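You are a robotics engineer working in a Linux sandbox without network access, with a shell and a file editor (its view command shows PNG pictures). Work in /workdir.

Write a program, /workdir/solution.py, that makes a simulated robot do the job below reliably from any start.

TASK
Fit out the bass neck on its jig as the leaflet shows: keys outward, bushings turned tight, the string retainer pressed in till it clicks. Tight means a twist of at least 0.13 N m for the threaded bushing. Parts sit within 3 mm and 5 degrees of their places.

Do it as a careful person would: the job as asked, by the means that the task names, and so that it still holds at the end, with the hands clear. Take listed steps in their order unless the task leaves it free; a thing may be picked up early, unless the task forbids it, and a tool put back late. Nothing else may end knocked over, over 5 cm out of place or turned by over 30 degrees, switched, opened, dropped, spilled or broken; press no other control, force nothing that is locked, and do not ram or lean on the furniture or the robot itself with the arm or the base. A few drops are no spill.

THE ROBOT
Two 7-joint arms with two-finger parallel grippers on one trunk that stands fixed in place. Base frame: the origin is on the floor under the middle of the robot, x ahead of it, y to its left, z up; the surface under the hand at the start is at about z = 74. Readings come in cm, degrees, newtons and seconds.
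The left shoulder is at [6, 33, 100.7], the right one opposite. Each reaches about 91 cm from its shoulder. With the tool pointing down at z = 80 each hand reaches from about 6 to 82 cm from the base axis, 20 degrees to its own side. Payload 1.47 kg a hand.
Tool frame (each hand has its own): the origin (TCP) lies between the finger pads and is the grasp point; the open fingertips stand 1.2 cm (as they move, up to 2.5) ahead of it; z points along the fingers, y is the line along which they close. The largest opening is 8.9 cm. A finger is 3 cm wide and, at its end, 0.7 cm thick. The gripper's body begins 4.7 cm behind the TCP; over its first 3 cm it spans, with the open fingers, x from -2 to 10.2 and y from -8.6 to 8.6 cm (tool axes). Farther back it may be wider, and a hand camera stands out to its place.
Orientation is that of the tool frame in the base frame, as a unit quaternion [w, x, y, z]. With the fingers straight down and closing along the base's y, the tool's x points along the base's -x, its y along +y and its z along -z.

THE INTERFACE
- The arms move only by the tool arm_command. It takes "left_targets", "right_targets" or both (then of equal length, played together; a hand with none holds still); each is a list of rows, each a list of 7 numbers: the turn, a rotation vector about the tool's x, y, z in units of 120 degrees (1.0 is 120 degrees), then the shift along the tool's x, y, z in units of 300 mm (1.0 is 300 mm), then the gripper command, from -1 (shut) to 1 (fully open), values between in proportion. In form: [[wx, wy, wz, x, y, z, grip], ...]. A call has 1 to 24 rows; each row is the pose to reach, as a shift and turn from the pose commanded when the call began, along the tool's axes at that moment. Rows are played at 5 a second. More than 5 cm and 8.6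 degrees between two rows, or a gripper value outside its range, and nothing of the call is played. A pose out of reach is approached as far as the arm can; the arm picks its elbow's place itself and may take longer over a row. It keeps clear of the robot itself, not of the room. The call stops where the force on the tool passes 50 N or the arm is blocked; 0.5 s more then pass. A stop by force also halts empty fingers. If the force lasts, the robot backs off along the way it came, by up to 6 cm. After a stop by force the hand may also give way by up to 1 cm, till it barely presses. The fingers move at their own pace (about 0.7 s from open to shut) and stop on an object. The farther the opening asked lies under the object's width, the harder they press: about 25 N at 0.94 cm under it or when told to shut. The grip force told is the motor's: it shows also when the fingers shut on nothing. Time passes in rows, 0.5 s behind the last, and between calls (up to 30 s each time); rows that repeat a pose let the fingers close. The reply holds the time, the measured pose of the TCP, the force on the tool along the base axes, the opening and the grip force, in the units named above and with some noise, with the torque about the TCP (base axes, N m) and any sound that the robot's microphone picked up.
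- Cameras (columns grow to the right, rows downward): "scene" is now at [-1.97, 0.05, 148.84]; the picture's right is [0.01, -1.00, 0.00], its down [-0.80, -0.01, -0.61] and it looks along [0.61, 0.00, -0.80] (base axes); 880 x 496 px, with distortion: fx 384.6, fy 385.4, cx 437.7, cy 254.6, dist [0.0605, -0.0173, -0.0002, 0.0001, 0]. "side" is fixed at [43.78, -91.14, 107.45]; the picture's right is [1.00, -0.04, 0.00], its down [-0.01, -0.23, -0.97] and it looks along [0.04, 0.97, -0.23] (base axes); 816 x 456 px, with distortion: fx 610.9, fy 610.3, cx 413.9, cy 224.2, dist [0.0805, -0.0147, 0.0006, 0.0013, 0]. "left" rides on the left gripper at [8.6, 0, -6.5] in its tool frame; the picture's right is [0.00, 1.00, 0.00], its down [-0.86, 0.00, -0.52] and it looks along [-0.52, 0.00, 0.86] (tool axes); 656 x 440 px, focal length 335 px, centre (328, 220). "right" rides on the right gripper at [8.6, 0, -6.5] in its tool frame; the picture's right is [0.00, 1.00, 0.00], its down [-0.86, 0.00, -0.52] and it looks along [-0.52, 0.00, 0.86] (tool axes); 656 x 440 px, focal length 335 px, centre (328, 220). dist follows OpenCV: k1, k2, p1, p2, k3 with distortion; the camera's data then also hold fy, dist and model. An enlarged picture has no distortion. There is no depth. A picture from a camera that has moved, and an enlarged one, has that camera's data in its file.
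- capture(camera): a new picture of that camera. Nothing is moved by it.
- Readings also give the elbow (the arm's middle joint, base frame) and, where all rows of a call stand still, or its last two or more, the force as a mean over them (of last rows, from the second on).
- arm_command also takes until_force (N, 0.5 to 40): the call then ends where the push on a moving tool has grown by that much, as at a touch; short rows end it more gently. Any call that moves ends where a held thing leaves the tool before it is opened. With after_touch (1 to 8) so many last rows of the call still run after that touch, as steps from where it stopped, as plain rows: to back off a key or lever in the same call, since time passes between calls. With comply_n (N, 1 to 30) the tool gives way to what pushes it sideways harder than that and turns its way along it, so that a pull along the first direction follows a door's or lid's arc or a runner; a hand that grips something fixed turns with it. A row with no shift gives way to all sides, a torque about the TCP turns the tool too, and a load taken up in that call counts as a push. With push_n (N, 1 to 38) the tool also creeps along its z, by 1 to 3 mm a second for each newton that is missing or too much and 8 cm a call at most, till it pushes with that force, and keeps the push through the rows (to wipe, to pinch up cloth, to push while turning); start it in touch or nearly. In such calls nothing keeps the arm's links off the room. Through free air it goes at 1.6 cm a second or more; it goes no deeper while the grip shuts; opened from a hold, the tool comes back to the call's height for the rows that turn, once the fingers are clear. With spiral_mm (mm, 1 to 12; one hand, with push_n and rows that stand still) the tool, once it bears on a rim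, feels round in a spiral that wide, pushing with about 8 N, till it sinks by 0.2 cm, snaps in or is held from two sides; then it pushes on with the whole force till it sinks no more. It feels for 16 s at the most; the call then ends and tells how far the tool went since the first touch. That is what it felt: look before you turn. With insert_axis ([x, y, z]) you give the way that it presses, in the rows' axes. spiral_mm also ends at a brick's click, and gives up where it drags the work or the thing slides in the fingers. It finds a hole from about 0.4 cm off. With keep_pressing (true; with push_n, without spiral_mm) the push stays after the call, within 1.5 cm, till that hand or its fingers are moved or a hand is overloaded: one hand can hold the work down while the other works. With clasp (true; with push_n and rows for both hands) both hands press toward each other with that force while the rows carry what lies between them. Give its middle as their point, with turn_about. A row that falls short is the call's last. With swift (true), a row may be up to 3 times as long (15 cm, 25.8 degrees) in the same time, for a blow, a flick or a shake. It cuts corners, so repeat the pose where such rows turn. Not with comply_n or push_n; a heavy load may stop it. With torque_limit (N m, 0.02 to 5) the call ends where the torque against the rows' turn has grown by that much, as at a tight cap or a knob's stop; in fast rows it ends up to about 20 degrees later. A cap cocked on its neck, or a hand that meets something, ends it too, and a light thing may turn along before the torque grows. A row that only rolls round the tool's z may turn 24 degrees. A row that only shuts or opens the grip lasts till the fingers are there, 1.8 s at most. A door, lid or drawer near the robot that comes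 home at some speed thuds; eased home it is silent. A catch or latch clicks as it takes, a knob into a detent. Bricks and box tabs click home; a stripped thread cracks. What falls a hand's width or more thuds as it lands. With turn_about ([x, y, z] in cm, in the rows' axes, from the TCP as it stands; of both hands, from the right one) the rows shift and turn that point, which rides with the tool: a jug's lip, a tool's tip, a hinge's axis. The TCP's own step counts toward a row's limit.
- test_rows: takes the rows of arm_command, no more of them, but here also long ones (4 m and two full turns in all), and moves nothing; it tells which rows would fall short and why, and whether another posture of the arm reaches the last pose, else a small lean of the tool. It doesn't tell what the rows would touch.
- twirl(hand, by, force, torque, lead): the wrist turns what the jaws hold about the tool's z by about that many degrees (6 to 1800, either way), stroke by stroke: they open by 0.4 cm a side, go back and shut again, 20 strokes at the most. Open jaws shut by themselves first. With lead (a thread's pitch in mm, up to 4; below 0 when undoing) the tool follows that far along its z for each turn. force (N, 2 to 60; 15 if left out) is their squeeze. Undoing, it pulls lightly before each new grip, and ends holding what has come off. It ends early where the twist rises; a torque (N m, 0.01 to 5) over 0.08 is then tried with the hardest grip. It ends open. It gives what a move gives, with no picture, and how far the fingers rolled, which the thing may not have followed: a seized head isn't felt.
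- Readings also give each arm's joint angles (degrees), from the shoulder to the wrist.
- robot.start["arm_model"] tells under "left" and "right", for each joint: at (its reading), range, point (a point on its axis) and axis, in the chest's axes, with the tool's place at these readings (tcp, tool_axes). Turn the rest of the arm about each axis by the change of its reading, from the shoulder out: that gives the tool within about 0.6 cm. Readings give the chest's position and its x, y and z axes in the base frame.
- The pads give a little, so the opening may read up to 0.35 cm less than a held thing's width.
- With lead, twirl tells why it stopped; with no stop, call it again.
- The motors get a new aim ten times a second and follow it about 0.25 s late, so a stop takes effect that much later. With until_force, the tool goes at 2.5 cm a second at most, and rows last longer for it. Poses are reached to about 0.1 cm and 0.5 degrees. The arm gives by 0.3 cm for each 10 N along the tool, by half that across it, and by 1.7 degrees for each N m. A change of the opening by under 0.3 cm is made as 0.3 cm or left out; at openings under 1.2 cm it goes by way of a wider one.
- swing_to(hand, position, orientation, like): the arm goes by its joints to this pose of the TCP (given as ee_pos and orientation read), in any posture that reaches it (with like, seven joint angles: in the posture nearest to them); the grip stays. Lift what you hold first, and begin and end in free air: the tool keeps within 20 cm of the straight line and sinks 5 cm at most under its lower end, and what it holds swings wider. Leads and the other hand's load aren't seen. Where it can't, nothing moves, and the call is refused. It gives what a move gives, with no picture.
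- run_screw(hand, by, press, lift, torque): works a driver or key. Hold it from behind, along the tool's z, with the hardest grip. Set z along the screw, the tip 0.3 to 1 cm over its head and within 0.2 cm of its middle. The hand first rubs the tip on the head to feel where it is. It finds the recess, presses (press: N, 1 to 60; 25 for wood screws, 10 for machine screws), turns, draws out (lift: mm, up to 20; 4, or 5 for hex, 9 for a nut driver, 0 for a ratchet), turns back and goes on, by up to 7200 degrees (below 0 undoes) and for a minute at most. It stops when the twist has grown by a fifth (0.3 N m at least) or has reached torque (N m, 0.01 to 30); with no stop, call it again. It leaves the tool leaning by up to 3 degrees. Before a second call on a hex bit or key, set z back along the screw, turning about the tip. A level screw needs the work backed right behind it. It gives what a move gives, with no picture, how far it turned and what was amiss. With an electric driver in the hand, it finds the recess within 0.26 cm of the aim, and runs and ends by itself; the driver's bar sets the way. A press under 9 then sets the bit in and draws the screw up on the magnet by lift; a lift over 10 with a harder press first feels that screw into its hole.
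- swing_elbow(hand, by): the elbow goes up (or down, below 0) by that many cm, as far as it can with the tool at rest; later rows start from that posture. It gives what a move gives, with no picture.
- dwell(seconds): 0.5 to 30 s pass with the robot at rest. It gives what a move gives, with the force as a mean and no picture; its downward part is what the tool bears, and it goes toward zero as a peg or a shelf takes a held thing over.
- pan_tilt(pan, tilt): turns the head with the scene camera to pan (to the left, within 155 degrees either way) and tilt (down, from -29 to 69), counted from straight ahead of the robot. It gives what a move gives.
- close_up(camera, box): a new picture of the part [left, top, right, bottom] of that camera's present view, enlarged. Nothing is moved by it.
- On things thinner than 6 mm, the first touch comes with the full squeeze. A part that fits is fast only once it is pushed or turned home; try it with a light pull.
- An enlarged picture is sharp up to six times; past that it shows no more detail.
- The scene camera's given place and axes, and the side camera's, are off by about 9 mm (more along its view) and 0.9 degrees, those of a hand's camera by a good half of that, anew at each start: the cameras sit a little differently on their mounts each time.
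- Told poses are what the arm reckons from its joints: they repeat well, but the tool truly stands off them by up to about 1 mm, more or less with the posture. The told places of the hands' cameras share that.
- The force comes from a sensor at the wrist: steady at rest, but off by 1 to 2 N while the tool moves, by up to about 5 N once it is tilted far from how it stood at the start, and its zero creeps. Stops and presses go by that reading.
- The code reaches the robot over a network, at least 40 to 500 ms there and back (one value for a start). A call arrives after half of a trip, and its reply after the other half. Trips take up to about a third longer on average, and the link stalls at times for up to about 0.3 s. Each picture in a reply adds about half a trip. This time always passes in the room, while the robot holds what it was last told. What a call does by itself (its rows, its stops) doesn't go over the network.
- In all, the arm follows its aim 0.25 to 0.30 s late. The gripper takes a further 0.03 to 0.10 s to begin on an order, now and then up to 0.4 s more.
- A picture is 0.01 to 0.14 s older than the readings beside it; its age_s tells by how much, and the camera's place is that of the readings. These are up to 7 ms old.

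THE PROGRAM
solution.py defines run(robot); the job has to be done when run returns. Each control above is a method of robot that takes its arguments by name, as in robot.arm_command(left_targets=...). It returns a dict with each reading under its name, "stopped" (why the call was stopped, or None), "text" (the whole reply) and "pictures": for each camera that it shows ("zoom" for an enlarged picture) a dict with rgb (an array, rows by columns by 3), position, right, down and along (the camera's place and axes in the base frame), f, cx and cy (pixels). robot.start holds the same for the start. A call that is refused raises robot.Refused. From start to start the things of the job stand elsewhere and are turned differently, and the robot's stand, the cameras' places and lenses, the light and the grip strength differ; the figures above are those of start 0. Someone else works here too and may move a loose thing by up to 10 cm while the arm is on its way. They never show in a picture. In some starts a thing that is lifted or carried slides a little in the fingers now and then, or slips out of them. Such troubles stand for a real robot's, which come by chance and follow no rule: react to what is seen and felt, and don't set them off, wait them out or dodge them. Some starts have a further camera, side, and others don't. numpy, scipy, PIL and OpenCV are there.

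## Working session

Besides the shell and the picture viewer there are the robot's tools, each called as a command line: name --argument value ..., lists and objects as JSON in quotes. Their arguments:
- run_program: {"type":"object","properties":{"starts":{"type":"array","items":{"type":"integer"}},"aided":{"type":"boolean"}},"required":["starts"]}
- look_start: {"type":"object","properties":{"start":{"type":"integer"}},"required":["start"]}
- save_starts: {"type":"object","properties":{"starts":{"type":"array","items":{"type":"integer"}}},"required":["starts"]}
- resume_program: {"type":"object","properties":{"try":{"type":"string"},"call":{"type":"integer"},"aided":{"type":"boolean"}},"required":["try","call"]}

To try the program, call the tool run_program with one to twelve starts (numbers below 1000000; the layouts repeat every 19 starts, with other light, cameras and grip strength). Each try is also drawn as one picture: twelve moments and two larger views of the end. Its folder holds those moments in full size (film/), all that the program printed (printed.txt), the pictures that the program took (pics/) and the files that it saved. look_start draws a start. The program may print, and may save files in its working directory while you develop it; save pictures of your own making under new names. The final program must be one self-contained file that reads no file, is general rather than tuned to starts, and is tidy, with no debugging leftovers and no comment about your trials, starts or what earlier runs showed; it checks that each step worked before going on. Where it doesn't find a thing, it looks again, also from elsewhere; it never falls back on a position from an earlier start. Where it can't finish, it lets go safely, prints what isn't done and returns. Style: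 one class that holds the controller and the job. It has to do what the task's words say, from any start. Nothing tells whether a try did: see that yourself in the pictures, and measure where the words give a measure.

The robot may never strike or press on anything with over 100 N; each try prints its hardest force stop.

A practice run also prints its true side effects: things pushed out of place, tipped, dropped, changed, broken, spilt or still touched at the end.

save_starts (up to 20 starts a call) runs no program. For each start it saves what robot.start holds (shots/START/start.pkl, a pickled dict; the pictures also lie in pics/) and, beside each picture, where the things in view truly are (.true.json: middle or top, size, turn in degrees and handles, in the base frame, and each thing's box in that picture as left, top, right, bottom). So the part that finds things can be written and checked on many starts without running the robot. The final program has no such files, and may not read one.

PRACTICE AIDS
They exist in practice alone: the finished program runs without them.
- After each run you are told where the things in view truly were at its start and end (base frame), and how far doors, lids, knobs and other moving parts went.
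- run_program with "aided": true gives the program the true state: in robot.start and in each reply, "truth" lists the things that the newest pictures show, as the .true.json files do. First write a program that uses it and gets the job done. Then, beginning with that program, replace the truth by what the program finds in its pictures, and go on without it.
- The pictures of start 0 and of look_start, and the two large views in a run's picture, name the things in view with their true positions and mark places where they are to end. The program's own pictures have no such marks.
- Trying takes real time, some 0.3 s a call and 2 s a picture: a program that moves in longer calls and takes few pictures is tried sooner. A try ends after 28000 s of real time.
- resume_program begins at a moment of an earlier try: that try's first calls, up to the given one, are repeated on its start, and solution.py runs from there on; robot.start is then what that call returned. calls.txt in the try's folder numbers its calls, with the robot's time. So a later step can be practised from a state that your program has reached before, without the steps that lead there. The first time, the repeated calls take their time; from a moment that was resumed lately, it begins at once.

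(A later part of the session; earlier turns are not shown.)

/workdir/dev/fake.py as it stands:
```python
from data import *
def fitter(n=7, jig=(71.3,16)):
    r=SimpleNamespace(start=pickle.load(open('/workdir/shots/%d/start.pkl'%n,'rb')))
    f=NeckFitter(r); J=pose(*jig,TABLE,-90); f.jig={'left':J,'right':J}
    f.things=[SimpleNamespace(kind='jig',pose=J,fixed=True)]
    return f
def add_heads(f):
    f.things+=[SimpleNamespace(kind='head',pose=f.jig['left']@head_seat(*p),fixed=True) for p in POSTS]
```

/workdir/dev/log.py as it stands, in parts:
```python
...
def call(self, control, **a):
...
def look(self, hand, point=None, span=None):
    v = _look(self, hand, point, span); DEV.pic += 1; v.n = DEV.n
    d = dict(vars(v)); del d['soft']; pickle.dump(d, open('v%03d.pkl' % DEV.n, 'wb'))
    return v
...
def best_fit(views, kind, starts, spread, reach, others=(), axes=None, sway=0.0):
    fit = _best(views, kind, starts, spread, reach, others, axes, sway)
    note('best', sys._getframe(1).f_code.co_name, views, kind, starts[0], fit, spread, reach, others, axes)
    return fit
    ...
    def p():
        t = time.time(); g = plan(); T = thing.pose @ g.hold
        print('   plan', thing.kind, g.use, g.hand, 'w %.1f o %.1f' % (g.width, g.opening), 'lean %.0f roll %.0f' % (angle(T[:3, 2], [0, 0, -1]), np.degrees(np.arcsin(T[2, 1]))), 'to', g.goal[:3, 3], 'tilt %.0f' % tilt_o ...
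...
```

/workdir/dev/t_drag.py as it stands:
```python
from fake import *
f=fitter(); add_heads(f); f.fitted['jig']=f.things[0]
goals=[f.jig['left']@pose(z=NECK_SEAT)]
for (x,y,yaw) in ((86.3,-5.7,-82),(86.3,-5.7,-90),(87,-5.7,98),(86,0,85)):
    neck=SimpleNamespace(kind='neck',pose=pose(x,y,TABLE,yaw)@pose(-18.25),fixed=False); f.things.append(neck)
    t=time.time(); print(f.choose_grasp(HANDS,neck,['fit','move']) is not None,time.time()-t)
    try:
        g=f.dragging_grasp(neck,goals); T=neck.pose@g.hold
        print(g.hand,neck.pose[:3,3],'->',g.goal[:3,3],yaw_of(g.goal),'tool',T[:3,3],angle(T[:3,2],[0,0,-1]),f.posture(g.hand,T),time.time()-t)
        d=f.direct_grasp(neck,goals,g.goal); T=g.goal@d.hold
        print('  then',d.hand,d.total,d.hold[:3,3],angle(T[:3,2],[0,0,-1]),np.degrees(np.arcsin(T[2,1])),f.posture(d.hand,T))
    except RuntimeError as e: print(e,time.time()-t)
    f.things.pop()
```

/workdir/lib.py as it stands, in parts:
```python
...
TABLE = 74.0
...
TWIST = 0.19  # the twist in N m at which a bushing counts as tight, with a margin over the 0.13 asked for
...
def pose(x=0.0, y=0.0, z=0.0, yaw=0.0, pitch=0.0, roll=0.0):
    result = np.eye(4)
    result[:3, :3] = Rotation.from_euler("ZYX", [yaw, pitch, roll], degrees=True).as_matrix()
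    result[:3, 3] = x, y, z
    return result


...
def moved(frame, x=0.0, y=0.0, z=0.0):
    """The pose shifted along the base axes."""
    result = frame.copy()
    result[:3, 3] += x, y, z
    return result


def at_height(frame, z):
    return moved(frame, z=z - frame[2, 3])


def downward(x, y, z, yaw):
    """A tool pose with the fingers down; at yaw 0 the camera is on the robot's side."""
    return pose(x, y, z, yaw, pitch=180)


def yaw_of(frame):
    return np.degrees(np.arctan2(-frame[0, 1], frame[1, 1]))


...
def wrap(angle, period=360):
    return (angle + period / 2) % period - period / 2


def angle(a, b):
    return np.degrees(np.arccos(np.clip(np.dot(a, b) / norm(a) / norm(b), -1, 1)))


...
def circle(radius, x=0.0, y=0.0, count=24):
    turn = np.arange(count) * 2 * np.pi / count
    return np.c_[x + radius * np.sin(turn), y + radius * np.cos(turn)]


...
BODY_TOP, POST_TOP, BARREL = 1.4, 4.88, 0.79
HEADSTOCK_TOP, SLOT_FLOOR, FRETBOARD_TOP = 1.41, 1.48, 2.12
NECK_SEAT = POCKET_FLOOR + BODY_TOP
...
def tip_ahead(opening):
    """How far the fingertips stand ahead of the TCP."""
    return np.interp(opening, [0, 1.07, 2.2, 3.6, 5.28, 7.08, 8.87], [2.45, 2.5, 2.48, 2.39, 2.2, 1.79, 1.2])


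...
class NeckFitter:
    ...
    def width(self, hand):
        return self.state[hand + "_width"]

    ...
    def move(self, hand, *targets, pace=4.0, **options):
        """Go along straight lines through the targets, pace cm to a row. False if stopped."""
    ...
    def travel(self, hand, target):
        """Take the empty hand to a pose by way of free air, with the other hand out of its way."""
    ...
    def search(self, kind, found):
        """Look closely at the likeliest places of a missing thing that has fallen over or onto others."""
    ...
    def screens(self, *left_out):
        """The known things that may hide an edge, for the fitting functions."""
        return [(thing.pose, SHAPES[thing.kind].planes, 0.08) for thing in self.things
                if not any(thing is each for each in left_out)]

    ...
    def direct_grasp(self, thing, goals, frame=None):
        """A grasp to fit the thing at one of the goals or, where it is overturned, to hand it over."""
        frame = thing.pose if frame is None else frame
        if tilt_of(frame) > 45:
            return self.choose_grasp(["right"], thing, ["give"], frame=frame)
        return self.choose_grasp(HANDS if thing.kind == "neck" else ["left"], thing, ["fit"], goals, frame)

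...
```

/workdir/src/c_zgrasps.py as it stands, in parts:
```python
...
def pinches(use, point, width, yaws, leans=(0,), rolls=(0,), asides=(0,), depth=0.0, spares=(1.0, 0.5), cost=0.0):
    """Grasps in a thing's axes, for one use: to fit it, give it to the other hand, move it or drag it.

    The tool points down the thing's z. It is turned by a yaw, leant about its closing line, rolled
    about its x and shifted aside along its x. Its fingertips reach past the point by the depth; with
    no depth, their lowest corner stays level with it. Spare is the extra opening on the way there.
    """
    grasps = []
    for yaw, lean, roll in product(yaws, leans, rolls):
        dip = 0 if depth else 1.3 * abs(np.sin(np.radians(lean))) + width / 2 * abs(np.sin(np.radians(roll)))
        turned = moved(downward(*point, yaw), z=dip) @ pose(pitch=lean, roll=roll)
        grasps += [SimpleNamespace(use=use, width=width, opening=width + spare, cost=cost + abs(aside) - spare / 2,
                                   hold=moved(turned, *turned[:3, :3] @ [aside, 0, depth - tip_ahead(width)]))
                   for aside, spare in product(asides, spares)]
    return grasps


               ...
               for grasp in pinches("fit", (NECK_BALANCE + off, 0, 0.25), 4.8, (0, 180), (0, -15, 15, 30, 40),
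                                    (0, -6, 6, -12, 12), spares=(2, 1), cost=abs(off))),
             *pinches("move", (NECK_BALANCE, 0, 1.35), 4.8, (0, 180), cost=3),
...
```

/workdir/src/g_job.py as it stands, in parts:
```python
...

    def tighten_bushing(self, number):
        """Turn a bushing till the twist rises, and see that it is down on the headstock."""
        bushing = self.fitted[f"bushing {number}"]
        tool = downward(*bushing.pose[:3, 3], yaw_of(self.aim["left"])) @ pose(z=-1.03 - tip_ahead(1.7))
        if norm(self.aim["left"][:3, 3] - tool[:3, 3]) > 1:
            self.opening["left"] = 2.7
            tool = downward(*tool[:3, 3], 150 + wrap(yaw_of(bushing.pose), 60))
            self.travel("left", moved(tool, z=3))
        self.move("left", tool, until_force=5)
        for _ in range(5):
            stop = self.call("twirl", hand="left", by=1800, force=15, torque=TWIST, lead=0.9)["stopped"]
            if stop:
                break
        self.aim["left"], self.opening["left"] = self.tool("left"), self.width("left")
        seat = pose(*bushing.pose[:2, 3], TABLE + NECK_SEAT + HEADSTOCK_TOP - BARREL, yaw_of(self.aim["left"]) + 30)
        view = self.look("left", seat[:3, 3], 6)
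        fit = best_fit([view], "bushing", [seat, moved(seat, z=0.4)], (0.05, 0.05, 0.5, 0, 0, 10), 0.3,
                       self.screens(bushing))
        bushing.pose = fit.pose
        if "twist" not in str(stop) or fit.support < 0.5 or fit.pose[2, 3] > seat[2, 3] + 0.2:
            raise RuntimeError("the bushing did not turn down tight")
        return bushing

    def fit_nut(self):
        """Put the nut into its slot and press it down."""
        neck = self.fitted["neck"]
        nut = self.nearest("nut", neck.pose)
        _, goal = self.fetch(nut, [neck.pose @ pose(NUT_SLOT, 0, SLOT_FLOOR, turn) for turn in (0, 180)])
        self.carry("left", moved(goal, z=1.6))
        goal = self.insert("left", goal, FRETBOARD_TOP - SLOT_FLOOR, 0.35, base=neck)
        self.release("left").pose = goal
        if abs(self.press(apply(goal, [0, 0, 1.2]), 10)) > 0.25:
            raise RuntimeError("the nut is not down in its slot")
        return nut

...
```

```bash
cd /workdir && grep -h -B2 "SLID" runs/01[67]_start*/log.txt runs/020_start*/log.txt | grep -v "^--" | grep "best\|SLID" | sed 's/  */ /g' | awk '/best/{k=$3; s=$6} /SLID/{print k, s, $0}' | sort | head -120
```

```text
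   SLID [-0.04 0.01 -0.24] [-0.17 -0.63 -0.03]
   SLID [-0.07 -0.01 -0.04] [ 0.24 -3.46 0.46]
   SLID [-0.08 0. -0.03] [ 0.07 -3.4 -0.21]
   SLID [-0.09 -0. -0.01] [ 0.19 -3.18 0.2 ]
   SLID [-0.1 -0. 0.01] [ 0.22 -2.95 0.06]
   SLID [-0.1 -0.01 -0.02] [ 0.45 -3.61 0.21]
   SLID [-0.12 -0.06 0.09] [ 2.54 0.41 -0.17]
   SLID [-0.15 -0.01 -0. ] [ 0.29 -4.38 0.1 ]
   SLID [-0.34 0.1 0.55] [-1.79 9.05 -3.27]
bushing 0.95  SLID [-0.05 -0.01 -0.05] [ 0.37 -2.87 -0.23]
bushing 0.95  SLID [-0.14 -0.02 -0.08] [ 0.71 -6.1 0.17]
bushing 0.95  SLID [-0.18 -0.04 -0.07] [ 1.4 -7.16 -0.03]
bushing 0.95  SLID [-0.19 -0.02 -0. ] [ 0.88 -6.05 0.55]
bushing 0.96  SLID [-0.14 -0. 0.04] [-0.02 -3.05 -0.69]
bushing 0.97  SLID [-0.03 0.01 -0.04] [-0.17 -2.27 -0.18]
bushing 0.97  SLID [-0.08 -0. -0.03] [ 0.11 -3.27 -0.38]
bushing 0.97  SLID [-0.08 -0.01 0. ] [ 0.3 -2.4 0.34]
bushing 0.97  SLID [-0.08 0.01 -0.02] [-0.29 -3.13 -0.4 ]
bushing 0.97  SLID [-0.1 0. -0.06] [-0.07 -4.55 0.22]
bushing 0.97  SLID [-0.12 -0.01 -0. ] [ 0.36 -3.86 -0.3 ]
bushing 0.98  SLID [-0.02 0.03 0.3 ] [ 0.06 -0.65 0.04]
bushing 0.98  SLID [-0.05 0.05 0.22] [-1.39 0.34 -0.04]
bushing 0.98  SLID [-0.1 -0.01 -0.03] [ 0.33 -3.98 -0.21]
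bushing 0.98  SLID [-0.13 -0. 0.02] [ 0.16 -3.54 -0.2 ]
bushing 0.98  SLID [-0.13 -0.01 -0.06] [ 0.49 -5.56 0.11]
bushing 0.98  SLID [-0.19 -0. 0.07] [ 0.11 -3.52 -0.21]
bushing 0.99  SLID [-0.04 0.07 0.21] [-1.5 -0.19 0.15]
bushing 0.99  SLID [-0.11 -0.02 -0.03] [ 1.01 -4.06 -0.23]
bushing 0.99  SLID [-0.12 -0.01 0.04] [ 0.21 -2.8 0.37]
bushing 1.00  SLID [-0.03 -0.01 -0.04] [ 0.22 -2.21 0.22]
bushing 1.00  SLID [-0.04 0.01 -0.06] [-0.56 -2.98 -0.16]
head 0.78  SLID [-0.02 0.01 0.24] [ 0.12 -2.61 0.23]
head 0.86  SLID [-0.17 0.04 0.11] [ 0.26 -2.83 -0.79]
head 0.90  SLID [-0.14 0.01 0.07] [-0.03 -3.08 2.3 ]
head 0.92  SLID [-0.06 -0.01 0.31] [ 0.11 -3.86 0.44]
neck 0.70  SLID [-0.14 0.07 -0.43] [0.6 1.82 0.26]
neck 0.87  SLID [-0.18 -0.1 0.18] [ 0.07 -0.68 -0.03]
neck 0.91  SLID [-0.1 0.22 0.15] [ 0.02 -0.21 0.44]
neck 0.96  SLID [ 0.08 -0.06 -0.18] [0.65 0.43 0.01]
neck 0.96  SLID [ 0.54 0.26 -0.48] [-1.97 2.36 -0.51]
neck 0.99  SLID [-0.19 0.06 -0.1 ] [ 0.05 -0.14 -0.21]
neck 1.00  SLID [-0.13 0.2 -0.07] [ 0.51 -0.24 0.02]
neck 1.00  SLID [0.08 0.62 0.03] [ 1.44 -0.13 -1.43]
retainer 0.98  SLID [-0.05 0.12 0.15] [-0.93 3.96 -2.61]
```

```bash
cd /workdir && for f in runs/016_start*/log.txt runs/017_start*/log.txt runs/020_start*/log.txt; do python3 - $f <<'E'
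import sys,re
L=open(sys.argv[1]).read().split('\n'); out=[]; cur=None
for l in L:
    if l.startswith('=='):
        cur=[] if 'start_bushing' in l else (cur if 'survey' in l else None)
        if cur is not None and 'survey' not in l: out.append(cur)
    elif cur is not None:
        if 'SLID' in l: cur.append('S%s'%l.split('] [')[1].split()[1])
        if '-> lower' in l: cur.append(l.split()[-1][:3])
print(sys.argv[1][5:-8],' | '.join(' '.join(c) for c in out))
E
done
```

```text
016_start10 0.6 | 2.6 S-3.18 2.5 0.5 |  | 2.6 0.6 | 0.6
016_start2 2.6 S-2.95 2.5 S-3.46 2.6 2.6 2.6 2.6 0.5 | 0.6 | 2.6 0.5 | 0.7
016_start4 
016_start8 2.6 S-4.38 2.6 0.5 |  | 0.6 | 2.5 S-3.61 2.6 S-3.4 2.6 2.6 2.6 0.5 | 2.7 S0.41 2.6 0.5
017_start11 2.5 S-2.27 2.6 2.7 2.6 2.6 2.6 2.6 0.5 | 2.6 0.5 | 0.0 0.6 | 0.0 2.6 S-2.4 2.6 S-3.27 2.6 2.7 2.6 2.7 2.5 0.5
017_start12 0.6 | 0.0 2.6 S-3.52 2.6 S-5.56 2.5 2.4 2.5 S-2.98 2.6 2.5 2.5 2.5 2.6 2.6 2.6 2.6 0.5 | 0.0 0.6 | 0.1 2.5 S-3.05 2.5 S-3.98 2.5 2.5 2.6 0.4
017_start13 2.6 S-3.13 2.5 S-4.55 2.6 2.6 2.6 0.5 | 2.6 2.7 0.5 | 0.0 0.6 | 0.5
017_start14 0.6 | 2.6 S-2.8 2.5 2.5 2.5 2.5 2.5 0.4 | 0.5 | 0.0 2.6 S-3.54 2.7 2.5 2.7 2.5 2.6 2.5 2.6 2.7 2.7 2.7 2.6 2.6 0.4
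017_start15 0.5 | S-0.65 0.5 | S-0.19 0.5 | -0. 2.6 S-4.06 0.5
017_start16 S0.34 2.5 S-7.16 2.5 S-6.1 0.5 | 2.6 2.6 0.5 | 2.6 S-6.05 2.6 0.5 | 0.0 0.5
017_start17 0.6 | 0.0 2.7 0.6 | 2.6 0.6 | -0. 2.6 S-2.87 2.5 0.5
017_start18 2.5 0.5 | 2.5 0.5 | 0.5 | 0.0 2.6 0.5
020_start1 0.6 | 0.7 | 0.0 2.6 0.5 | -0. 2.6 2.6 0.5
020_start17 0.5 | -0. 2.6 2.5 2.6 2.5 2.5 S-2.21 2.6 2.6 2.5 2.6 2.6 2.7 2.7 2.6 2.6 0.5 | 2.6 2.6 0.5 | 0.0 2.6 2.5 0.5
020_start4 0.6 | 0.0 2.5 0.5 | 0.6 | -0. 0.6
020_start6 2.6 2.5 0.5 | 2.7 2.5 0.5 | 0.5 | 0.0 2.6 S-3.86 2.6 2.6 0.5
020_start7 
```

```bash
cd /workdir/dev && cat > t_bias.py <<'E'
from data import *
import re
offs=[(0,0),(0,0),*circle(0.05,count=6),*circle(0.1,count=8)]
for kind,name,thr in (('bushing','start_bushing',1.0),('head','fit_head',.3),('nut','fit_nut',.35),('retainer','fit_retainer',.45),('neck','fit_neck',.35)):
    S=[];F=[];N=[]
    for f in sorted(glob.glob('../runs/01[67]_start*/log.txt')+glob.glob('../runs/020_start*/log.txt')):
        on=False;k=0
        for l in open(f):
            if l.startswith('==') and 'survey' not in l: on=name in l;k=0
            if not on: continue
            if l.startswith('#') and 'move<lower' in l: yaw=float(re.search(r'yaw (\S+)',l).group(1)); ins='insert' in l
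            if '-> lower' in l and ins:
                h=float(l.split()[-1]); o=downward(0,0,0,yaw)[:2,:2].T@offs[k%16]
                (S if h<thr else F).append((k,*o)); k+=1
                if h<thr: N.append(k)
    S=np.array(S);F=np.array(F)
    print(kind,'n',len(S),'tries',np.bincount(N))
    if (S[:,0]>1).any(): print(S[S[:,0]>1].round(3).tolist())
E
python3 t_bias.py; cd ..; ./lg 17:12 "== start_bushing (2" 200 | sed -n 1,60p
```

```text
bushing n 0 tries []
== start_bushing (2,) call 153
 plan bushing move right w 1.7 o 2.7 lean 0 roll 0 to [46.1 -1.93 74. ] tilt 0 0.9s
 best inspect bushing [157, 159] sup 0.91 ev 39 [ 67.86 -10.26 74. ] yaw 32.8 tilt 0 d [-0.02 -0.2 0 0. 0 2.85]
 plan bushing move right w 1.7 o 2.7 lean 0 roll 0 to [46.1 -1.93 74. ] tilt 0 0.8s
 fit take bushing [162] sup 0.94 ev 21 [ 67.88 -10.15 74. ] yaw 32.9 tilt 0 d [0.08 0.09 0 0. 0 0.09]
#163 436s move<take r n=2 {'uf': 5} [ 67.94 -10.14 77.49] yaw -177.0 tilt 0.1 w 2.67 F [0.5, -0.1, 0.0] 
#164 437s grip<take r n=2 [ 67.94 -10.14 77.49] yaw -177.0 tilt 0.1 w 1.68 F [0.5, -0.1, 0.2] 
#165 438s move<take r n=3 [ 67.95 -10.14 78.73] yaw -177.0 tilt 0.1 w 1.68 F [0.4, -0.5, 0.3] 
#166 442s move<carry r n=14 [46.13 -1.91 79.21] yaw -165.1 tilt 0.1 w 1.68 F [0.1, -0.6, 0.3] 
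#167 443s move<lower r n=2 [46.12 -1.91 78.98] yaw -165.1 tilt 0.1 w 1.68 F [0.5, -0.7, 0.4] 
#168 445s move<lower r n=9 {'uf': 4} [46.11 -1.89 77.49] yaw -165.1 tilt 0.1 w 1.68 F [0.1, -0.5, 0.3] r8 TOUCH
 -> lower 0.001
#169 447s grip<release r n=2 [46.11 -1.89 77.49] yaw -165.1 tilt 0.1 w 2.73 F [0.0, -0.5, 0.2] 
 plan bushing fit left w 1.7 o 2.7 lean 0 roll 0 to [63.65 18.53 77.22] tilt 0 0.1s
 best inspect bushing [173, 175] sup 0.92 ev 39 [45.96 -1.7 74. ] yaw 45.1 tilt 0 d [0.06 0.26 0 0. 0 0.06]
 plan bushing fit left w 1.7 o 2.7 lean 0 roll 0 to [63.65 18.53 77.22] tilt 0 0.1s
 fit take bushing [178] sup 0.94 ev 21 [45.94 -1.73 74. ] yaw 44.8 tilt 0 d [-0.04 -0.01 0 0. 0 -0.28]
#179 466s move<take l n=2 {'uf': 5} [45.87 -1.69 77.53] yaw 135.0 tilt 0.3 w 2.65 F [-0.5, 0.8, 0.3] 
#180 467s grip<take l n=2 [45.87 -1.69 77.54] yaw 135.0 tilt 0.2 w 1.68 F [-0.4, 0.6, 0.7] 
#181 468s move<take l n=3 [45.91 -1.73 78.72] yaw 135.0 tilt 0.2 w 1.68 F [-0.5, 0.4, -0.2] 
#182 472s move<carry l n=15 [63.67 18.54 84.4 ] yaw 179.7 tilt 0.4 w 1.68 F [-0.3, 0.5, 0.0] 
 fit sight_held bushing [183] sup 0.99 ev 13 [63.78 18.53 80.91] yaw 89.4 tilt 0 d [ 0.11 -0.01 0 0. 0 0.25]
 best sight_held bushing [183] sup 0.99 ev 13 [63.67 18.53 80.8 ] yaw 89.4 tilt 1 d [0 0 0.11 -0.27 -0.22 0.2 ]
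 fit insert head [183] sup 0.89 ev 6 [63.67 18.52 75.2 ] yaw 89.9 tilt 0 d [-0.01 -0.02 0 0. 0 0. ]
#184 473s move<lower l n=2 [63.6 18.5 83.85] yaw -179.9 tilt 0.4 w 1.68 F [-0.4, 0.4, 0.3] 
#185 475s move<lower l n=16 {'uf': 8} [63.66 18.52 83.37] yaw -179.9 tilt 0.4 w 1.68 F [-0.5, 0.7, -0.1] r5 TOUCH
 -> lower 2.662
#186 476s move<insert l n=2 [63.61 18.49 84.29] yaw -179.9 tilt 0.3 w 1.68 F [-0.4, 1.0, 0.2] 
 fit sight_held bushing [187] sup 0.76 ev 7 [63.68 18.51 80.8 ] yaw 89.9 tilt 0 d [-0.02 0 0. 0 0. -0.08]
 best sight_held bushing [187] sup 0.98 ev 13 [63.52 18.51 80.73] yaw 90.1 tilt 4 d [-0.19 0 0.07 0.11 -3.52 -0.21]
 SLID [-0.19 0 0.07] [ 0.11 -3.52 -0.21]
 fit insert head [187] sup 0.91 ev 7 [63.68 18.52 75.2 ] yaw 89.9 tilt 0 d [0 -0.04 0 0. 0 0. ]
#188 477s move<lower l n=2 [63.51 18.5 83.97] yaw 179.9 tilt 3.7 w 1.68 F [-0.4, 0.9, -0.6] 
#189 479s move<lower l n=16 {'uf': 8} [63.57 18.46 83.38] yaw 179.9 tilt 3.6 w 1.68 F [-0.3, 0.7, 0.1] r6 TOUCH
 -> lower 2.6
#190 480s move<insert l n=2 [63.54 18.5 84.31] yaw 179.9 tilt 3.6 w 1.68 F [-0.5, 0.3, 0.7] 
 fit sight_held bushing [191] sup 0.61 ev 3 [63.66 18.5 80.75] yaw 89.7 tilt 0 d [-0.02 0 0 0. 0 0.16]
 best sight_held bushing [191] sup 0.98 ev 13 [63.55 18.52 80.8 ] yaw 89.8 tilt 6 d [-0.13 -0.01 -0.06 0.49 -5.56 0.11]
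 SLID [-0.13 -0.01 -0.06] [ 0.49 -5.56 0.11]
 fit insert head [191] sup 0.89 ev 7 [63.7 18.53 75.2 ] yaw 89.9 tilt 0 d [ 0 -0.05 0 0. 0 0 ]
#192 482s move<lower l n=2 [63.36 18.57 83.84] yaw 180.0 tilt 8.9 w 1.68 F [-0.3, 0.6, 0.4] 
#193 484s move<lower l n=16 {'uf': 8} [63.34 18.51 83.25] yaw 180.0 tilt 8.7 w 1.68 F [-1.1, 0.8, 0.7] r6 TOUCH
 -> lower 2.534
#194 485s move<insert l n=3 [63.38 18.55 84.35] yaw 180.0 tilt 8.9 w 1.68 F [-0.2, 0.7, 0.2] 
 fit sight_held bushing [195] sup 0.97 ev 13 [63.7 18.54 80.85] yaw 89.7 tilt 0 d [-0.01 0 0. 0 0. 0.05]
 best sight_held bushing [195] sup 0.98 ev 13 [63.68 18.54 80.89] yaw 89.6 tilt 2 d [-0.01 0 -0.04 0 -1.57 0.17]
 fit insert head [195] sup 0.89 ev 5 [63.7 18.53 75.2 ] yaw 89.9 tilt 0 d [ 0 -0.05 0 0. 0 0 ]
#196 486s move<lower l n=2 [63.34 18.52 83.89] yaw 180.0 tilt 9.2 w 1.68 F [-0.5, 0.4, 0.3] 
#197 488s move<lower l n=16 {'uf': 8} [63.34 18.55 83.2 ] yaw 180.0 tilt 9.2 w 1.68 F [-0.6, 0.3, 0.4] r6 TOUCH
 -> lower 2.485
#198 490s move<insert l n=3 [63.37 18.54 84.31] yaw 180.0 tilt 9.3 w 1.68 F [-0.5, 0.1, 0.3] 
 fit sight_held bushing [199] sup 0.92 ev 11 [63.72 18.53 80.82] yaw 89.7 tilt 0 d [0 0 0. 0 0 0.]
 best sight_held bushing [199] sup 0.98 ev 13 [63.66 18.51 80.84] yaw 90.0 tilt 3 d [-0.05 0.02 -0.04 -0.52 -2.66 -0.39]
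 fit insert head [199] sup 0.90 ev 5 [63.72 18.53 75.2 ] yaw 89.9 tilt 0 d [ 0 -0.07 0 0. 0 0 ]
#200 491s move<lower l n=2 [63.41 18.55 83.91] yaw 180.0 tilt 9.3 w 1.68 F [-0.5, 0.8, 0.6] 
#201 493s move<lower l n=16 {'uf': 8} [63.4 18.53 83.23] yaw 180.0 tilt 9.2 w 1.68 F [-0.8, 0.5, 0.9] r6 TOUCH
 -> lower 2.515
#202 494s move<insert l n=3 [63.41 18.54 84.3 ] yaw 180.0 tilt 9.2 w 1.68 F [-0.5, 0.5, 0.4] 
 fit sight_held bushing [203] sup 0.89 ev 11 [63.75 18.53 80.8 ] yaw 89.6 tilt 0 d [0 0 0 0 0 0.07]
 best sight_held bushing [203] sup 1.00 ev 13 [63.71 18.51 80.86] yaw 89.7 tilt 3 d [-0.04 0.01 -0.06 -0.56 -2.98 -0.16]Traceback (most recent call last):
  File "/workdir/dev/t_bias.py", line 18, in <module>
    if (S[:,0]>1).any(): print(S[S[:,0]>1].round(3).tolist())
        ~^^^^^
IndexError: too many indices for array: array is 1-dimensional, but 2 were indexed
```

```bash
cd /workdir/dev && cat > t_bias.py <<'E'
from data import *
import re
for kind,name,thr in (('bushing','start_bushing',1.0),('nut','fit_nut',.35),('retainer','fit_retainer',.45),('head','fit_head',.3)):
    R=[]
    for f in sorted(glob.glob('../runs/01[67]_start*/log.txt')+glob.glob('../runs/020_start*/log.txt')):
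        on=False;k=0;a=None
        for l in open(f):
            if l.startswith('==') and 'survey' not in l: on=name in l;k=0;a=None
            if not on: continue
            num=lambda s:[float(x) for x in s.split(' d [')[1].strip(']\n').split()]
            if 'fit sight_held' in l: a=num(l); c=[0]*6
            if 'best sight_held' in l: b=num(l)
            if 'fit insert' in l: c=num(l)
            if '-> lower' in l and a:
                h=float(l.split()[-1])
                if k==0: R.append((a[0]-b[0],a[1]-b[1],b[2],b[4],c[0],c[1],h,int(f.split('start')[1].split('/')[0])))
                k+=1;a=None
    R=np.array(R); R=R[np.argsort(R[:,0])]
    print(kind,len(R),'ok',(R[:,6]<thr).sum()); 
    print(' '.join('%+.2f%s'%(r[0],'*' if r[6]<thr else '') for r in R))
    if kind=='bushing': print(R)
E
python3 t_bias.py
```

```text
Traceback (most recent call last):
  File "/workdir/dev/t_bias.py", line 16, in <module>
    if k==0: R.append((a[0]-b[0],a[1]-b[1],b[2],b[4],c[0],c[1],h,int(f.split('start')[1].split('/')[0])))
                            ^
NameError: name 'b' is not defined
```

```bash
cd /workdir/dev && sed -i "s#glob.glob('../runs/01\[67\]_start\*/log.txt')#glob.glob('../runs/017_start*/log.txt')#" t_bias.py && python3 t_bias.py
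```

```text
bushing 48 ok 20
-0.06 -0.05 -0.04 -0.03 -0.03 -0.02 -0.02 -0.02* -0.01 -0.01 -0.01 -0.01* -0.01 -0.01 +0.00* +0.00* +0.01* +0.01 +0.01 +0.01 +0.02 +0.02 +0.02 +0.03* +0.03 +0.03* +0.03 +0.03* +0.04* +0.05* +0.05 +0.05 +0.05* +0.05 +0.06 +0.06 +0.07* +0.07 +0.09* +0.10* +0.10* +0.11 +0.12* +0.12* +0.16* +0.17 +0.18* +0.18*
[[-0.06 -0.02 -0.14 -5.08  0.05  0.06  2.65 17.  ]
 [-0.05 -0.02 -0.06 -0.18  0.06  0.05  2.59 18.  ]
 [-0.04  0.   -0.05 -0.37  0.06 -0.03  2.62 13.  ]
 [-0.03 -0.   -0.03 -0.39  0.05 -0.07  2.62 11.  ]
 [-0.03  0.01 -0.04 -0.41  0.01  0.07  2.61  6.  ]
 [-0.02  0.01 -0.03 -0.34  0.   -0.1   2.71  6.  ]
 [-0.02 -0.01 -0.02  0.06 -0.06  0.05  2.64 17.  ]
 [-0.02 -0.01 -0.02 -0.06  0.05  0.03  0.51 15.  ]
 [-0.01 -0.02 -0.02  0.05 -0.07  0.04  2.72 17.  ]
 [-0.01  0.   -0.    0.26 -0.01  0.05  2.62 16.  ]
 [-0.01 -0.   -0.02 -0.53 -0.04  0.07  2.59 11.  ]
 [-0.01  0.   -0.01 -0.03  0.    0.05  0.55 18.  ]
 [-0.01  0.   -0.02 -0.06  0.06  0.04  2.62 17.  ]
 [-0.01  0.02  0.    0.48 -0.07 -0.04  2.63 17.  ]
 [ 0.    0.   -0.01 -0.49 -0.07  0.03  0.56 13.  ]
 [ 0.    0.    0.3  -0.65 -0.01 -0.03  0.52 15.  ]
 [ 0.01 -0.01  0.02  0.4  -0.05 -0.05  0.57 17.  ]
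 [ 0.01  0.01  0.   -0.08 -0.02 -0.04  2.5  18.  ]
 [ 0.01  0.02  0.02  0.22  0.04 -0.02  2.62 17.  ]
 [ 0.01 -0.02  0.01 -0.32 -0.02  0.08  2.6  13.  ]
 [ 0.02  0.    0.03  0.03 -0.03 -0.04  2.64 15.  ]
 [ 0.02 -0.01  0.02 -0.27  0.03 -0.04  2.59  4.  ]
 [ 0.02  0.    0.01 -0.33  0.03 -0.08  2.65  1.  ]
 [ 0.03  0.    0.04  0.07  0.03 -0.02  0.62 17.  ]
 [ 0.03 -0.01  0.04 -0.11 -0.03 -0.01  2.66 18.  ]
 [ 0.03  0.    0.03 -0.06 -0.02  0.05  0.58 16.  ]
 [ 0.03 -0.01  0.03 -0.02  0.02 -0.12  2.6   6.  ]
 [ 0.03  0.01  0.02 -0.21  0.01  0.09  0.59  6.  ]
 [ 0.04  0.    0.03 -0.14 -0.07  0.06  0.6  11.  ]
 [ 0.05 -0.02  0.05 -0.23 -0.05  0.06  0.63 13.  ]
 [ 0.05 -0.    0.03 -0.42  0.03 -0.1   2.66 11.  ]
 [ 0.05  0.02  0.06  0.26  0.04 -0.06  2.64 16.  ]
 [ 0.05  0.    0.07  0.16 -0.03  0.03  0.62  4.  ]
 [ 0.05 -0.01  0.05 -0.41 -0.07 -0.13  2.62 14.  ]
 [ 0.06  0.    0.06 -0.48 -0.08 -0.08  2.6  14.  ]
 [ 0.06 -0.02  0.07  0.15  0.   -0.02  2.55 12.  ]
 [ 0.07 -0.01  0.08 -0.16  0.04 -0.09  0.64  4.  ]
 [ 0.07  0.    0.07 -0.53  0.    0.06  2.64  1.  ]
 [ 0.09 -0.02  0.09 -0.29  0.11  0.11  0.57 14.  ]
 [ 0.1  -0.01  0.09 -0.65  0.02  0.01  0.63  1.  ]
 [ 0.1   0.03  0.11 -0.08  0.03  0.03  0.65  4.  ]
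 [ 0.11 -0.01  0.11 -0.22 -0.01 -0.02  2.66 12.  ]
 [ 0.12 -0.01  0.12  0.02 -0.    0.02  0.61 12.  ]
 [ 0.12  0.    0.1  -0.43  0.    0.01  0.6  12.  ]
 [ 0.16  0.    0.15 -0.79  0.11  0.12  0.64 14.  ]
 [ 0.17 -0.03  0.22  0.34 -0.01 -0.07  2.57 16.  ]
 [ 0.18  0.01  0.19 -0.41  0.06 -0.02  0.73  1.  ]
 [ 0.18 -0.02  0.21 -0.19  0.04  0.01  0.54 15.  ]]
nut 11 ok 11
-0.12* -0.09* -0.09* -0.08* -0.07* -0.05* -0.04* -0.02* -0.01* +0.00* +0.02*
retainer 11 ok 11
-0.11* +0.00* +0.00* +0.00* +0.02* +0.03* +0.04* +0.05* +0.08* +0.09* +0.09*
head 52 ok 42
-0.06* -0.06* -0.04* -0.04 -0.03* -0.02 -0.01* -0.01* -0.01* -0.01* -0.01 -0.01* -0.01* -0.01* -0.01* -0.01* +0.00* +0.00 +0.00* +0.01 +0.01* +0.01* +0.01* +0.01* +0.01* +0.01* +0.01* +0.01* +0.01* +0.02* +0.02* +0.02* +0.02* +0.02* +0.02* +0.02* +0.02* +0.02 +0.03* +0.03* +0.03 +0.03 +0.04* +0.04* +0.04* +0.05* +0.05* +0.06* +0.06* +0.15* +0.17 +0.19
```

```bash
cd /workdir/dev && cat > t_bias.py <<'E'
from data import *
import re
offs=[(0,0),(0,0),*circle(0.05,count=6),*circle(0.1,count=8)]
R=[]
for f in sorted(glob.glob('../runs/017_start*/log.txt')+glob.glob('../runs/020_start*/log.txt')):
    on=False;k=0;a=None
    for l in open(f):
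        if l.startswith('==') and 'survey' not in l: on='start_bushing' in l;k=0;a=None
        if not on: continue
        num=lambda s:[float(x) for x in s.split(' d [')[1].strip(']\n').split()]
        if 'fit sight_held' in l: a=num(l); c=[0]*6; sl=0
        if 'best sight_held' in l: b=num(l)
        if 'SLID' in l: sl=1
        if 'fit insert' in l: c=num(l)
        if l.startswith('#') and 'move<lower' in l: yaw=float(re.search(r'yaw (\S+)',l).group(1)); tilt=float(re.search(r'tilt (\S+)',l).group(1))
        if '-> lower' in l and a:
            h=float(l.split()[-1]); o=downward(0,0,0,yaw)[:2,:2].T@offs[k%16]
            R.append((k,*o,0 if sl else a[0]-b[0],b[4]*(1-sl),tilt,h,int(f.split('start')[1].split('/')[0]),yaw))
            k+=1;a=None
R=np.array(R); S=R[(R[:,6]<1)&(R[:,0]>0)]; print(S)
from scipy.optimize import minimize
from scipy.special import expit
def nll(p):
    e=np.hypot(R[:,1]-p[2]*R[:,3]+p[0],R[:,2]+p[1]); P=expit((p[3]-e)/p[4]).clip(1e-4,1-1e-4); y=R[:,6]<1
    return -(y*np.log(P)+(1-y)*np.log(1-P)).sum()
print(minimize(nll,[.05,0,.5,.06,.03],method='Nelder-Mead').x*10, len(R))
E
python3 t_bias.py
```

```text
[[   7.     -0.04   -0.03    0.     -0.19    2.1     0.58   11.   -179.9 ]
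 [   1.      0.      0.      0.01   -1.62    0.1     0.58   11.   -179.3 ]
 [   7.     -0.04   -0.03    0.     -0.34    5.9     0.59   11.   -179.8 ]
 [  13.     -0.07    0.07    0.02   -0.86   11.9     0.52   12.    179.9 ]
 [   5.      0.      0.05    0.     -0.69    6.9     0.48   12.    180.  ]
 [   5.     -0.      0.05    0.02   -1.28    7.8     0.57   13.   -179.5 ]
 [   2.      0.04   -0.03   -0.02   -0.81    0.2     0.51   13.   -120.3 ]
 [   6.     -0.04    0.02    0.03   -1.83    3.1     0.49   14.   -179.7 ]
 [  13.     -0.07    0.07    0.     -0.25    3.6     0.48   14.   -179.9 ]
 [   1.      0.      0.      0.     -0.      4.1     0.56   15.   -179.9 ]
 [   2.     -0.     -0.05    0.     -0.     12.9     0.55   16.    179.8 ]
 [   2.      0.     -0.05    0.03   -2.07    0.1     0.56   16.   -179.4 ]
 [   2.     -0.     -0.05    0.01   -1.24    6.1     0.54   16.    179.8 ]
 [   1.      0.      0.      0.01   -1.04    0.1     0.6    17.    179.8 ]
 [   1.      0.      0.      0.      0.36    0.1     0.61   17.   -179.8 ]
 [   2.      0.     -0.05    0.01   -1.09    3.3     0.59   17.   -179.9 ]
 [   1.      0.      0.     -0.03   -0.73    0.3     0.51   18.   -179.8 ]
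 [   1.      0.      0.      0.     -0.19    0.3     0.56   18.    179.8 ]
 [   1.      0.      0.      0.05   -1.25    0.2     0.58   18.   -179.5 ]
 [   1.      0.      0.      0.07   -0.98    0.3     0.59    1.   -179.7 ]
 [   2.      0.     -0.05    0.05   -1.43    0.1     0.58    1.   -179.4 ]
 [  14.     -0.1    -0.     -0.01   -0.29    2.4     0.56   17.   -179.9 ]
 [   2.     -0.     -0.05    0.     -0.64    0.2     0.56   17.    179.8 ]
 [   2.      0.     -0.05    0.05   -2.15    0.1     0.57   17.   -179.7 ]
 [   1.      0.      0.      0.04   -1.07    0.2     0.56    4.   -179.9 ]
 [   2.      0.04   -0.03   -0.02   -0.57    0.4     0.52    6.   -120.8 ]
 [   2.     -0.     -0.05    0.02   -2.09    0.3     0.55    6.    180.  ]
 [   3.      0.04   -0.02    0.01   -0.99    3.7     0.56    6.   -179.9 ]]
[2.41 0.73 9.74 2.09 0.39] 150
```

```bash
cd /workdir && grep -h "twirl" runs/020_start6/log.txt runs/020_start4/log.txt runs/017_start12/log.txt | sed 's/ q \[.*\] M//; s/{.*}//; s/  */ /g; s/tighten_bushing[^ ]*//' | cut -c1-170; grep -B3 -A8 "shut on nothing" runs/020_start6/log.txt | sed 's/ q \[.*\] M//; s/  */ /g' | cut -c1-200
```

```text
#182 403s  twirl l n=0 [53.81 13.48 80.97] yaw -31.3 tilt 1.0 w 2.65 F [-0.1, -0.8, 0.9] [0.13, -0.01, 0.0] 
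#183 478s  twirl l n=0 [53.76 13.62 80.86] yaw 103.3 tilt 0.9 w 2.65 F [-0.1, -0.4, 0.6] [0.08, -0.02, -0.01] the twist at the wrist rose to the torque asked for
#210 578s  twirl l n=0 [58.76 13.47 80.96] yaw -31.0 tilt 0.4 w 2.65 F [-0.3, -0.4, 0.4] [0.06, -0.04, -0.02] 
#211 652s  twirl l n=0 [58.75 13.48 80.67] yaw 43.3 tilt 0.7 w 2.65 F [-0.2, -0.3, 0.5] [0.05, -0.03, -0.01] the twist at the wrist rose to the torque asked for
#230 746s  twirl l n=0 [53.87 8.4 80.97] yaw -40.7 tilt 0.7 w 2.65 F [-0.3, -0.9, 0.5] [0.15, -0.03, -0.01] 
#231 820s  twirl l n=0 [53.85 8.51 80.81] yaw 43.1 tilt 0.8 w 2.65 F [-0.4, -0.7, 0.2] [0.11, -0.05, -0.01] the twist at the wrist rose to the torque asked for
#279 959s  twirl l n=0 [58.81 8.48 81.22] yaw -30.9 tilt 0.4 w 2.65 F [-0.3, -1.0, 0.3] [0.15, -0.04, -0.01] 
#280 995s  twirl l n=0 [58.74 8.5 81.55] yaw 83.2 tilt 0.6 w 0.90 F [0.7, -2.0, 0.6] [0.17, -0.03, -0.01] the grip shut on nothing
#286 1059s  twirl l n=0 [58.79 8.48 80.77] yaw 104.4 tilt 0.5 w 2.65 F [-0.3, -1.0, 0.5] [0.17, -0.06, -0.01] the twist at the wrist rose to the torque asked for
#150 362s  twirl l n=0 [58.74 13.45 81.12] yaw -30.9 tilt 0.9 w 2.65 F [-0.2, 0.1, 0.2] [-0.02, -0.03, 0.01] 
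#151 448s  twirl l n=0 [58.86 13.52 81. ] yaw 42.5 tilt 1.0 w 2.65 F [0.3, -0.1, 0.2] [0.0, 0.04, 0.0] the twist at the wrist rose to the torque asked for
#191 580s  twirl l n=0 [63.74 13.58 80.98] yaw -19.3 tilt 0.4 w 2.65 F [-0.8, 0.4, 0.5] [-0.09, -0.11, 0.01] 
#192 655s  twirl l n=0 [63.86 13.54 80.87] yaw 43.7 tilt 0.3 w 2.65 F [-0.2, 0.0, 0.1] [-0.02, -0.02, 0.01] the twist at the wrist rose to the torque asked for
#211 748s  twirl l n=0 [58.85 8.48 81.13] yaw -30.7 tilt 0.6 w 2.65 F [-0.4, -0.3, -0.3] [0.02, -0.06, 0.0] 
#212 825s  twirl l n=0 [58.8 8.49 80.87] yaw 43.6 tilt 0.5 w 2.65 F [-0.2, 0.3, -0.2] [-0.05, -0.04, -0.01] the twist at the wrist rose to the torque asked for
#248 949s  twirl l n=0 [63.8 8.56 81.15] yaw -20.5 tilt 0.8 w 2.65 F [-0.1, 0.2, 0.3] [-0.06, -0.02, -0.01] 
#249 1025s  twirl l n=0 [63.82 8.57 81.01] yaw 41.9 tilt 1.2 w 2.65 F [-0.4, -0.1, 0.4] [-0.01, -0.06, -0.01] the twist at the wrist rose to the torque asked for
#151 342s  twirl l n=0 [58.64 18.58 81.08] yaw -31.0 tilt 0.8 w 2.65 F [-0.5, 0.6, 0.4] [-0.09, -0.06, 0.0] 
#152 416s  twirl l n=0 [58.66 18.53 80.83] yaw 43.3 tilt 1.2 w 2.65 F [-0.8, 0.4, 0.2] [-0.06, -0.11, 0.0] the twist at the wrist rose to the torque asked for
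#240 597s  twirl l n=0 [63.71 18.54 80.96] yaw -20.6 tilt 0.3 w 2.65 F [-0.2, 0.6, 0.2] [-0.08, -0.02, -0.01] 
#241 672s  twirl l n=0 [63.74 18.6 80.72] yaw 42.5 tilt 0.9 w 2.65 F [-0.4, 0.4, 0.9] [-0.05, -0.06, -0.01] the twist at the wrist rose to the torque asked for
#277 795s  twirl l n=0 [58.74 13.44 80.92] yaw -29.9 tilt 0.7 w 2.65 F [-0.6, 0.8, 0.1] [-0.11, -0.08, -0.02] 
#278 870s  twirl l n=0 [58.71 13.56 80.69] yaw 42.9 tilt 0.3 w 2.65 F [-0.2, 0.6, 0.4] [-0.09, -0.03, -0.03] the twist at the wrist rose to the torque asked for
#334 1010s  twirl l n=0 [63.7 13.54 80.83] yaw -20.3 tilt 0.3 w 2.65 F [-0.1, 0.2, 0.2] [-0.03, -0.01, -0.02] 
#335 1086s  twirl l n=0 [63.75 13.58 80.59] yaw 44.5 tilt 0.7 w 2.65 F [-0.1, 0.5, 0.2] [-0.08, -0.03, -0.04] the twist at the wrist rose to the torque asked for
#278 899s move<tighten_bushing arm_c l n=2 {'until_force': 5} [58.85 8.51 81.25] yaw -180.0 tilt 0.5 w 2.73 F [-0.4, -0.9, 0.7] [0.14, -0.06, -0.01] 
#279 959s tighten_bushing<work twirl l n=0 {'by': 1800, 'force': 15, 'torque': 0.19, 'lead': 0.9} [58.81 8.48 81.22] yaw -30.9 tilt 0.4 w 2.65 F [-0.3, -1.0, 0.3] [0.15, -0.04, -0.01] 
 {'fingers rolled': 1110.0, 'strokes': 7}
#280 995s tighten_bushing<work twirl l n=0 {'by': 1800, 'force': 15, 'torque': 0.19, 'lead': 0.9} [58.74 8.5 81.55] yaw 83.2 tilt 0.6 w 0.90 F [0.7, -2.0, 0.6] [0.17, -0.03, -0.01] the grip shut on no
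 {'fingers rolled': 246.0, 'strokes': 3}
 best tighten_bushing bushing [281] sup 0.94 ev 3 [58.81 8.52 77.42] yaw 132.2 tilt 0 d [ 0.01 0.02 0.2 0. 0. 19.04]
tightening 4: the bushing did not turn down tight
#282 997s move<rise arm_c l n=3 [58.7 8.51 87.97] yaw 83.1 tilt 0.6 w 0.97 F [-0.2, -1.0, 0.0] [0.15, -0.03, -0.02] 
== tighten_bushing (4,) call 282
#283 999s swing<travel<tighten_bushing swing l n=0 [58.84 8.56 88.04] yaw 162.4 tilt 0.1 w 0.97 F [-0.3, -1.1, 0.2] [0.16, -0.03, -0.02] 
#284 1000s move<travel arm_c l n=3 [58.81 8.53 83.9 ] yaw 162.3 tilt 0.1 w 2.77 F [-0.1, -0.9, 0.2] [0.13, -0.02, -0.01] 
#285 1003s move<tighten_bushing arm_c l n=2 {'until_force': 5} [58.8 8.55 80.91] yaw 162.3 tilt 0.1 w 2.77 F [-0.4, -0.9, 0.3] [0.15, -0.06, -0.01] 
```

```bash
cd /workdir && python3 - <<'E'
import re
def sub(f,a,b):
    s=open(f).read(); assert s.count(a)==1,(f,a,s.count(a)); open(f,'w').write(s.replace(a,b))
sub('src/c_zgrasps.py','''The tool points down the thing's z. It is turned by a yaw, leant about its closing line, rolled
    about its x and shifted aside along its x.''','''The tool points down the thing's z. It is turned by a yaw, rolled about its x, leant about its
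    closing line and shifted aside along its x.''')
sub('src/c_zgrasps.py','z=dip) @ pose(pitch=lean, roll=roll)','z=dip) @ pose(roll=roll) @ pose(pitch=lean)')
sub('src/c_zgrasps.py','(0, -6, 6, -12, 12), spares=(2, 1), cost=abs(off))','range(-16, 17, 4), spares=(2, 1), cost=abs(off))')
s=open('src/g_job.py').read()
i=s.index('    def tighten_bushing'); j=s.index('    def fit_nut')
s=s[:i]+'''    def tighten_bushing(self, number):
        """Turn a bushing till the twist rises, and see that it is down on the headstock."""
        bushing = self.fitted[f"bushing {number}"]
        seat = at_height(bushing.pose, TABLE + NECK_SEAT + HEADSTOCK_TOP - BARREL)
        over = 1.03 + tip_ahead(1.7)
        if norm(self.aim["left"][:3, 3] - moved(bushing.pose, z=over)[:3, 3]) > 1:
            self.opening["left"] = 2.7
            self.travel("left", moved(downward(*bushing.pose[:3, 3], 150 + wrap(yaw_of(bushing.pose), 60)), z=over + 3))
        for _ in range(5):
            tool = downward(*seat[:2, 3], max(seat[2, 3], bushing.pose[2, 3]) + over, yaw_of(self.aim["left"]))
            self.move("left", tool, until_force=5)
            stop = self.call("twirl", hand="left", by=1800, force=15, torque=TWIST, lead=0.9)["stopped"]
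            self.aim["left"], self.opening["left"] = self.tool("left"), self.width("left")
            starts = [pose(*moved(seat, z=z)[:3, 3], yaw_of(self.aim["left"]) + 30) for z in (0, 0.4)]
            fit = best_fit([self.look("left", seat[:3, 3], 6)], "bushing", starts, (0.05, 0.05, 0.5, 0, 0, 10), 0.3,
                           self.screens(bushing))
            if fit.support < 0.5:
                break
            bushing.pose = moved(fit.pose, *(seat - fit.pose)[:2, 3])
            if "twist" in str(stop) and fit.pose[2, 3] < seat[2, 3] + 0.2:
                return bushing
            if stop:
                break
        raise RuntimeError("the bushing did not turn down tight")

'''+s[j:]
open('src/g_job.py','w').write(s)
E
./build.sh dev/log.py; cd dev; python3 t_drag.py; python3 - <<'E'
from fake import *
for n,J,(x,y,yaw) in ((1,(61.3,11),(78,-10,-84)),(1,(61.3,11),(78,-10,-90)),(11,(61.3,16),(78,-5,95)),(12,(61.3,16),(78,-5,-85))):
    f=fitter(n,J); add_heads(f); f.fitted['jig']=f.things[0]
    goals=[f.jig['left']@pose(z=NECK_SEAT)]
    neck=SimpleNamespace(kind='neck',pose=pose(x,y,TABLE,yaw)@pose(-18.25),fixed=False); f.things.append(neck)
    t=time.time(); d=f.direct_grasp(neck,goals)
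    if d is None: print(None); continue
    T=neck.pose@d.hold
    print(d.hand,d.total,d.hold[:3,3],angle(T[:3,2],[0,0,-1]),np.degrees(np.arcsin(T[2,1])),time.time()-t)
E
grep -h "plan neck" ../runs/017_start1[1-5]/log.txt ../runs/020_start1/log.txt ../runs/016_start2/log.txt
```

```text
False 0.592231273651123
right [83.76 12.37 74.  ] -> [83.76 12.37 74.  ] -96.00000000000001 tool [ 86.03 -12.55  78.89] 29.99999999999998 [14.88 72.46  0.   43.44 -6.09 34.42 11.02] 7.453600645065308
  then right 6.448873480348622 [19.93 -0.41  3.31] 32.10229117081967 11.999999999999998 [ 13.43  72.95   0.    42.08  33.32  48.44 -92.61]
False 0.6319260597229004
right [86.3  12.55 74.  ] -> [86.3  12.55 74.  ] -99.99999999999999 tool [ 85.08 -12.45  78.89] 29.99999999999998 [ 15.82  69.51   0.    48.42 -14.19  33.83  25.68] 6.902656555175781
  then right 7.987814130832008 [21.43 -0.41  3.31] 32.10229117081967 12.0 [ 12.92  73.41   0.    41.61  32.37  46.73 -89.01]
False 0.6266896724700928
right [ 89.54 -23.77  74.  ] -> [ 81.39 -24.06  74.  ] 86.0 tool [ 86.94 -14.04  78.89] 29.99999999999998 [13.66 75.45  0.   37.92 -4.72 36.82  8.71] 6.691120147705078
right 2.8343400882074743 [17.88 -0.3   3.08] 16.956686968682867 8.0 0.8209331035614014
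right 2.8106846891438515 [17.88 -0.3   3.08] 16.956686968682867 8.0 0.6871733665466309
right 5.865295413659432 [17.3   0.62  3.08] 15.999999999999972 -16.0 3.6253561973571777
right 3.98247013554483 [17.88 -0.45  3.22] 19.1229043084447 11.999999999999998 1.4323208332061768
   plan neck fit right w 4.8 o 6.8 lean 16 roll -6 to [61.29 15.99 76.6 ] tilt 0 1.5s
   plan neck fit right w 4.8 o 6.8 lean 16 roll -6 to [61.29 15.99 76.6 ] tilt 0 1.7s
   plan neck fit left w 4.8 o 6.8 lean 40 roll -5 to [61.14 16.03 76.6 ] tilt 0 1.4s
   plan neck fit left w 4.8 o 6.8 lean 40 roll -5 to [61.14 16.03 76.6 ] tilt 0 0.6s
   plan neck fit left w 4.8 o 6.8 lean 0 roll 0 to [61.27 25.94 76.6 ] tilt 0 0.0s
   plan neck fit left w 4.8 o 6.8 lean 0 roll 0 to [61.27 25.94 76.6 ] tilt 0 0.0s
   plan neck fit left w 4.8 o 6.8 lean 30 roll 0 to [61.28 16.04 76.6 ] tilt 0 0.2s
   plan neck fit left w 4.8 o 6.8 lean 40 roll 0 to [61.28 16.04 76.6 ] tilt 0 0.6s
   plan neck fit left w 4.8 o 6.8 lean 0 roll 0 to [51.31 10.99 76.6 ] tilt 0 0.1s
   plan neck fit left w 4.8 o 6.8 lean 0 roll 0 to [51.31 10.99 76.6 ] tilt 0 0.1s
   plan neck fit right w 4.8 o 6.8 lean 40 roll 0 to [61.27 10.99 76.6 ] tilt 0 0.3s
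   plan neck fit right w 4.8 o 6.8 lean 40 roll 0 to [61.27 10.99 76.6 ] tilt 0 0.3s
   plan neck fit left w 4.8 o 6.8 lean 0 roll 0 to [51.26 26.04 76.6 ] tilt 0 0.1s
   plan neck fit left w 4.8 o 6.8 lean 0 roll 0 to [51.26 26.04 76.6 ] tilt 0 0.1sTraceback (most recent call last):
  File "/workdir/dev/t_drag.py", line 10, in <module>
    d=f.direct_grasp(neck,goals,g.goal); T=g.goal@d.hold
                                                  ^^^^^^
AttributeError: 'NoneType' object has no attribute 'hold'
```

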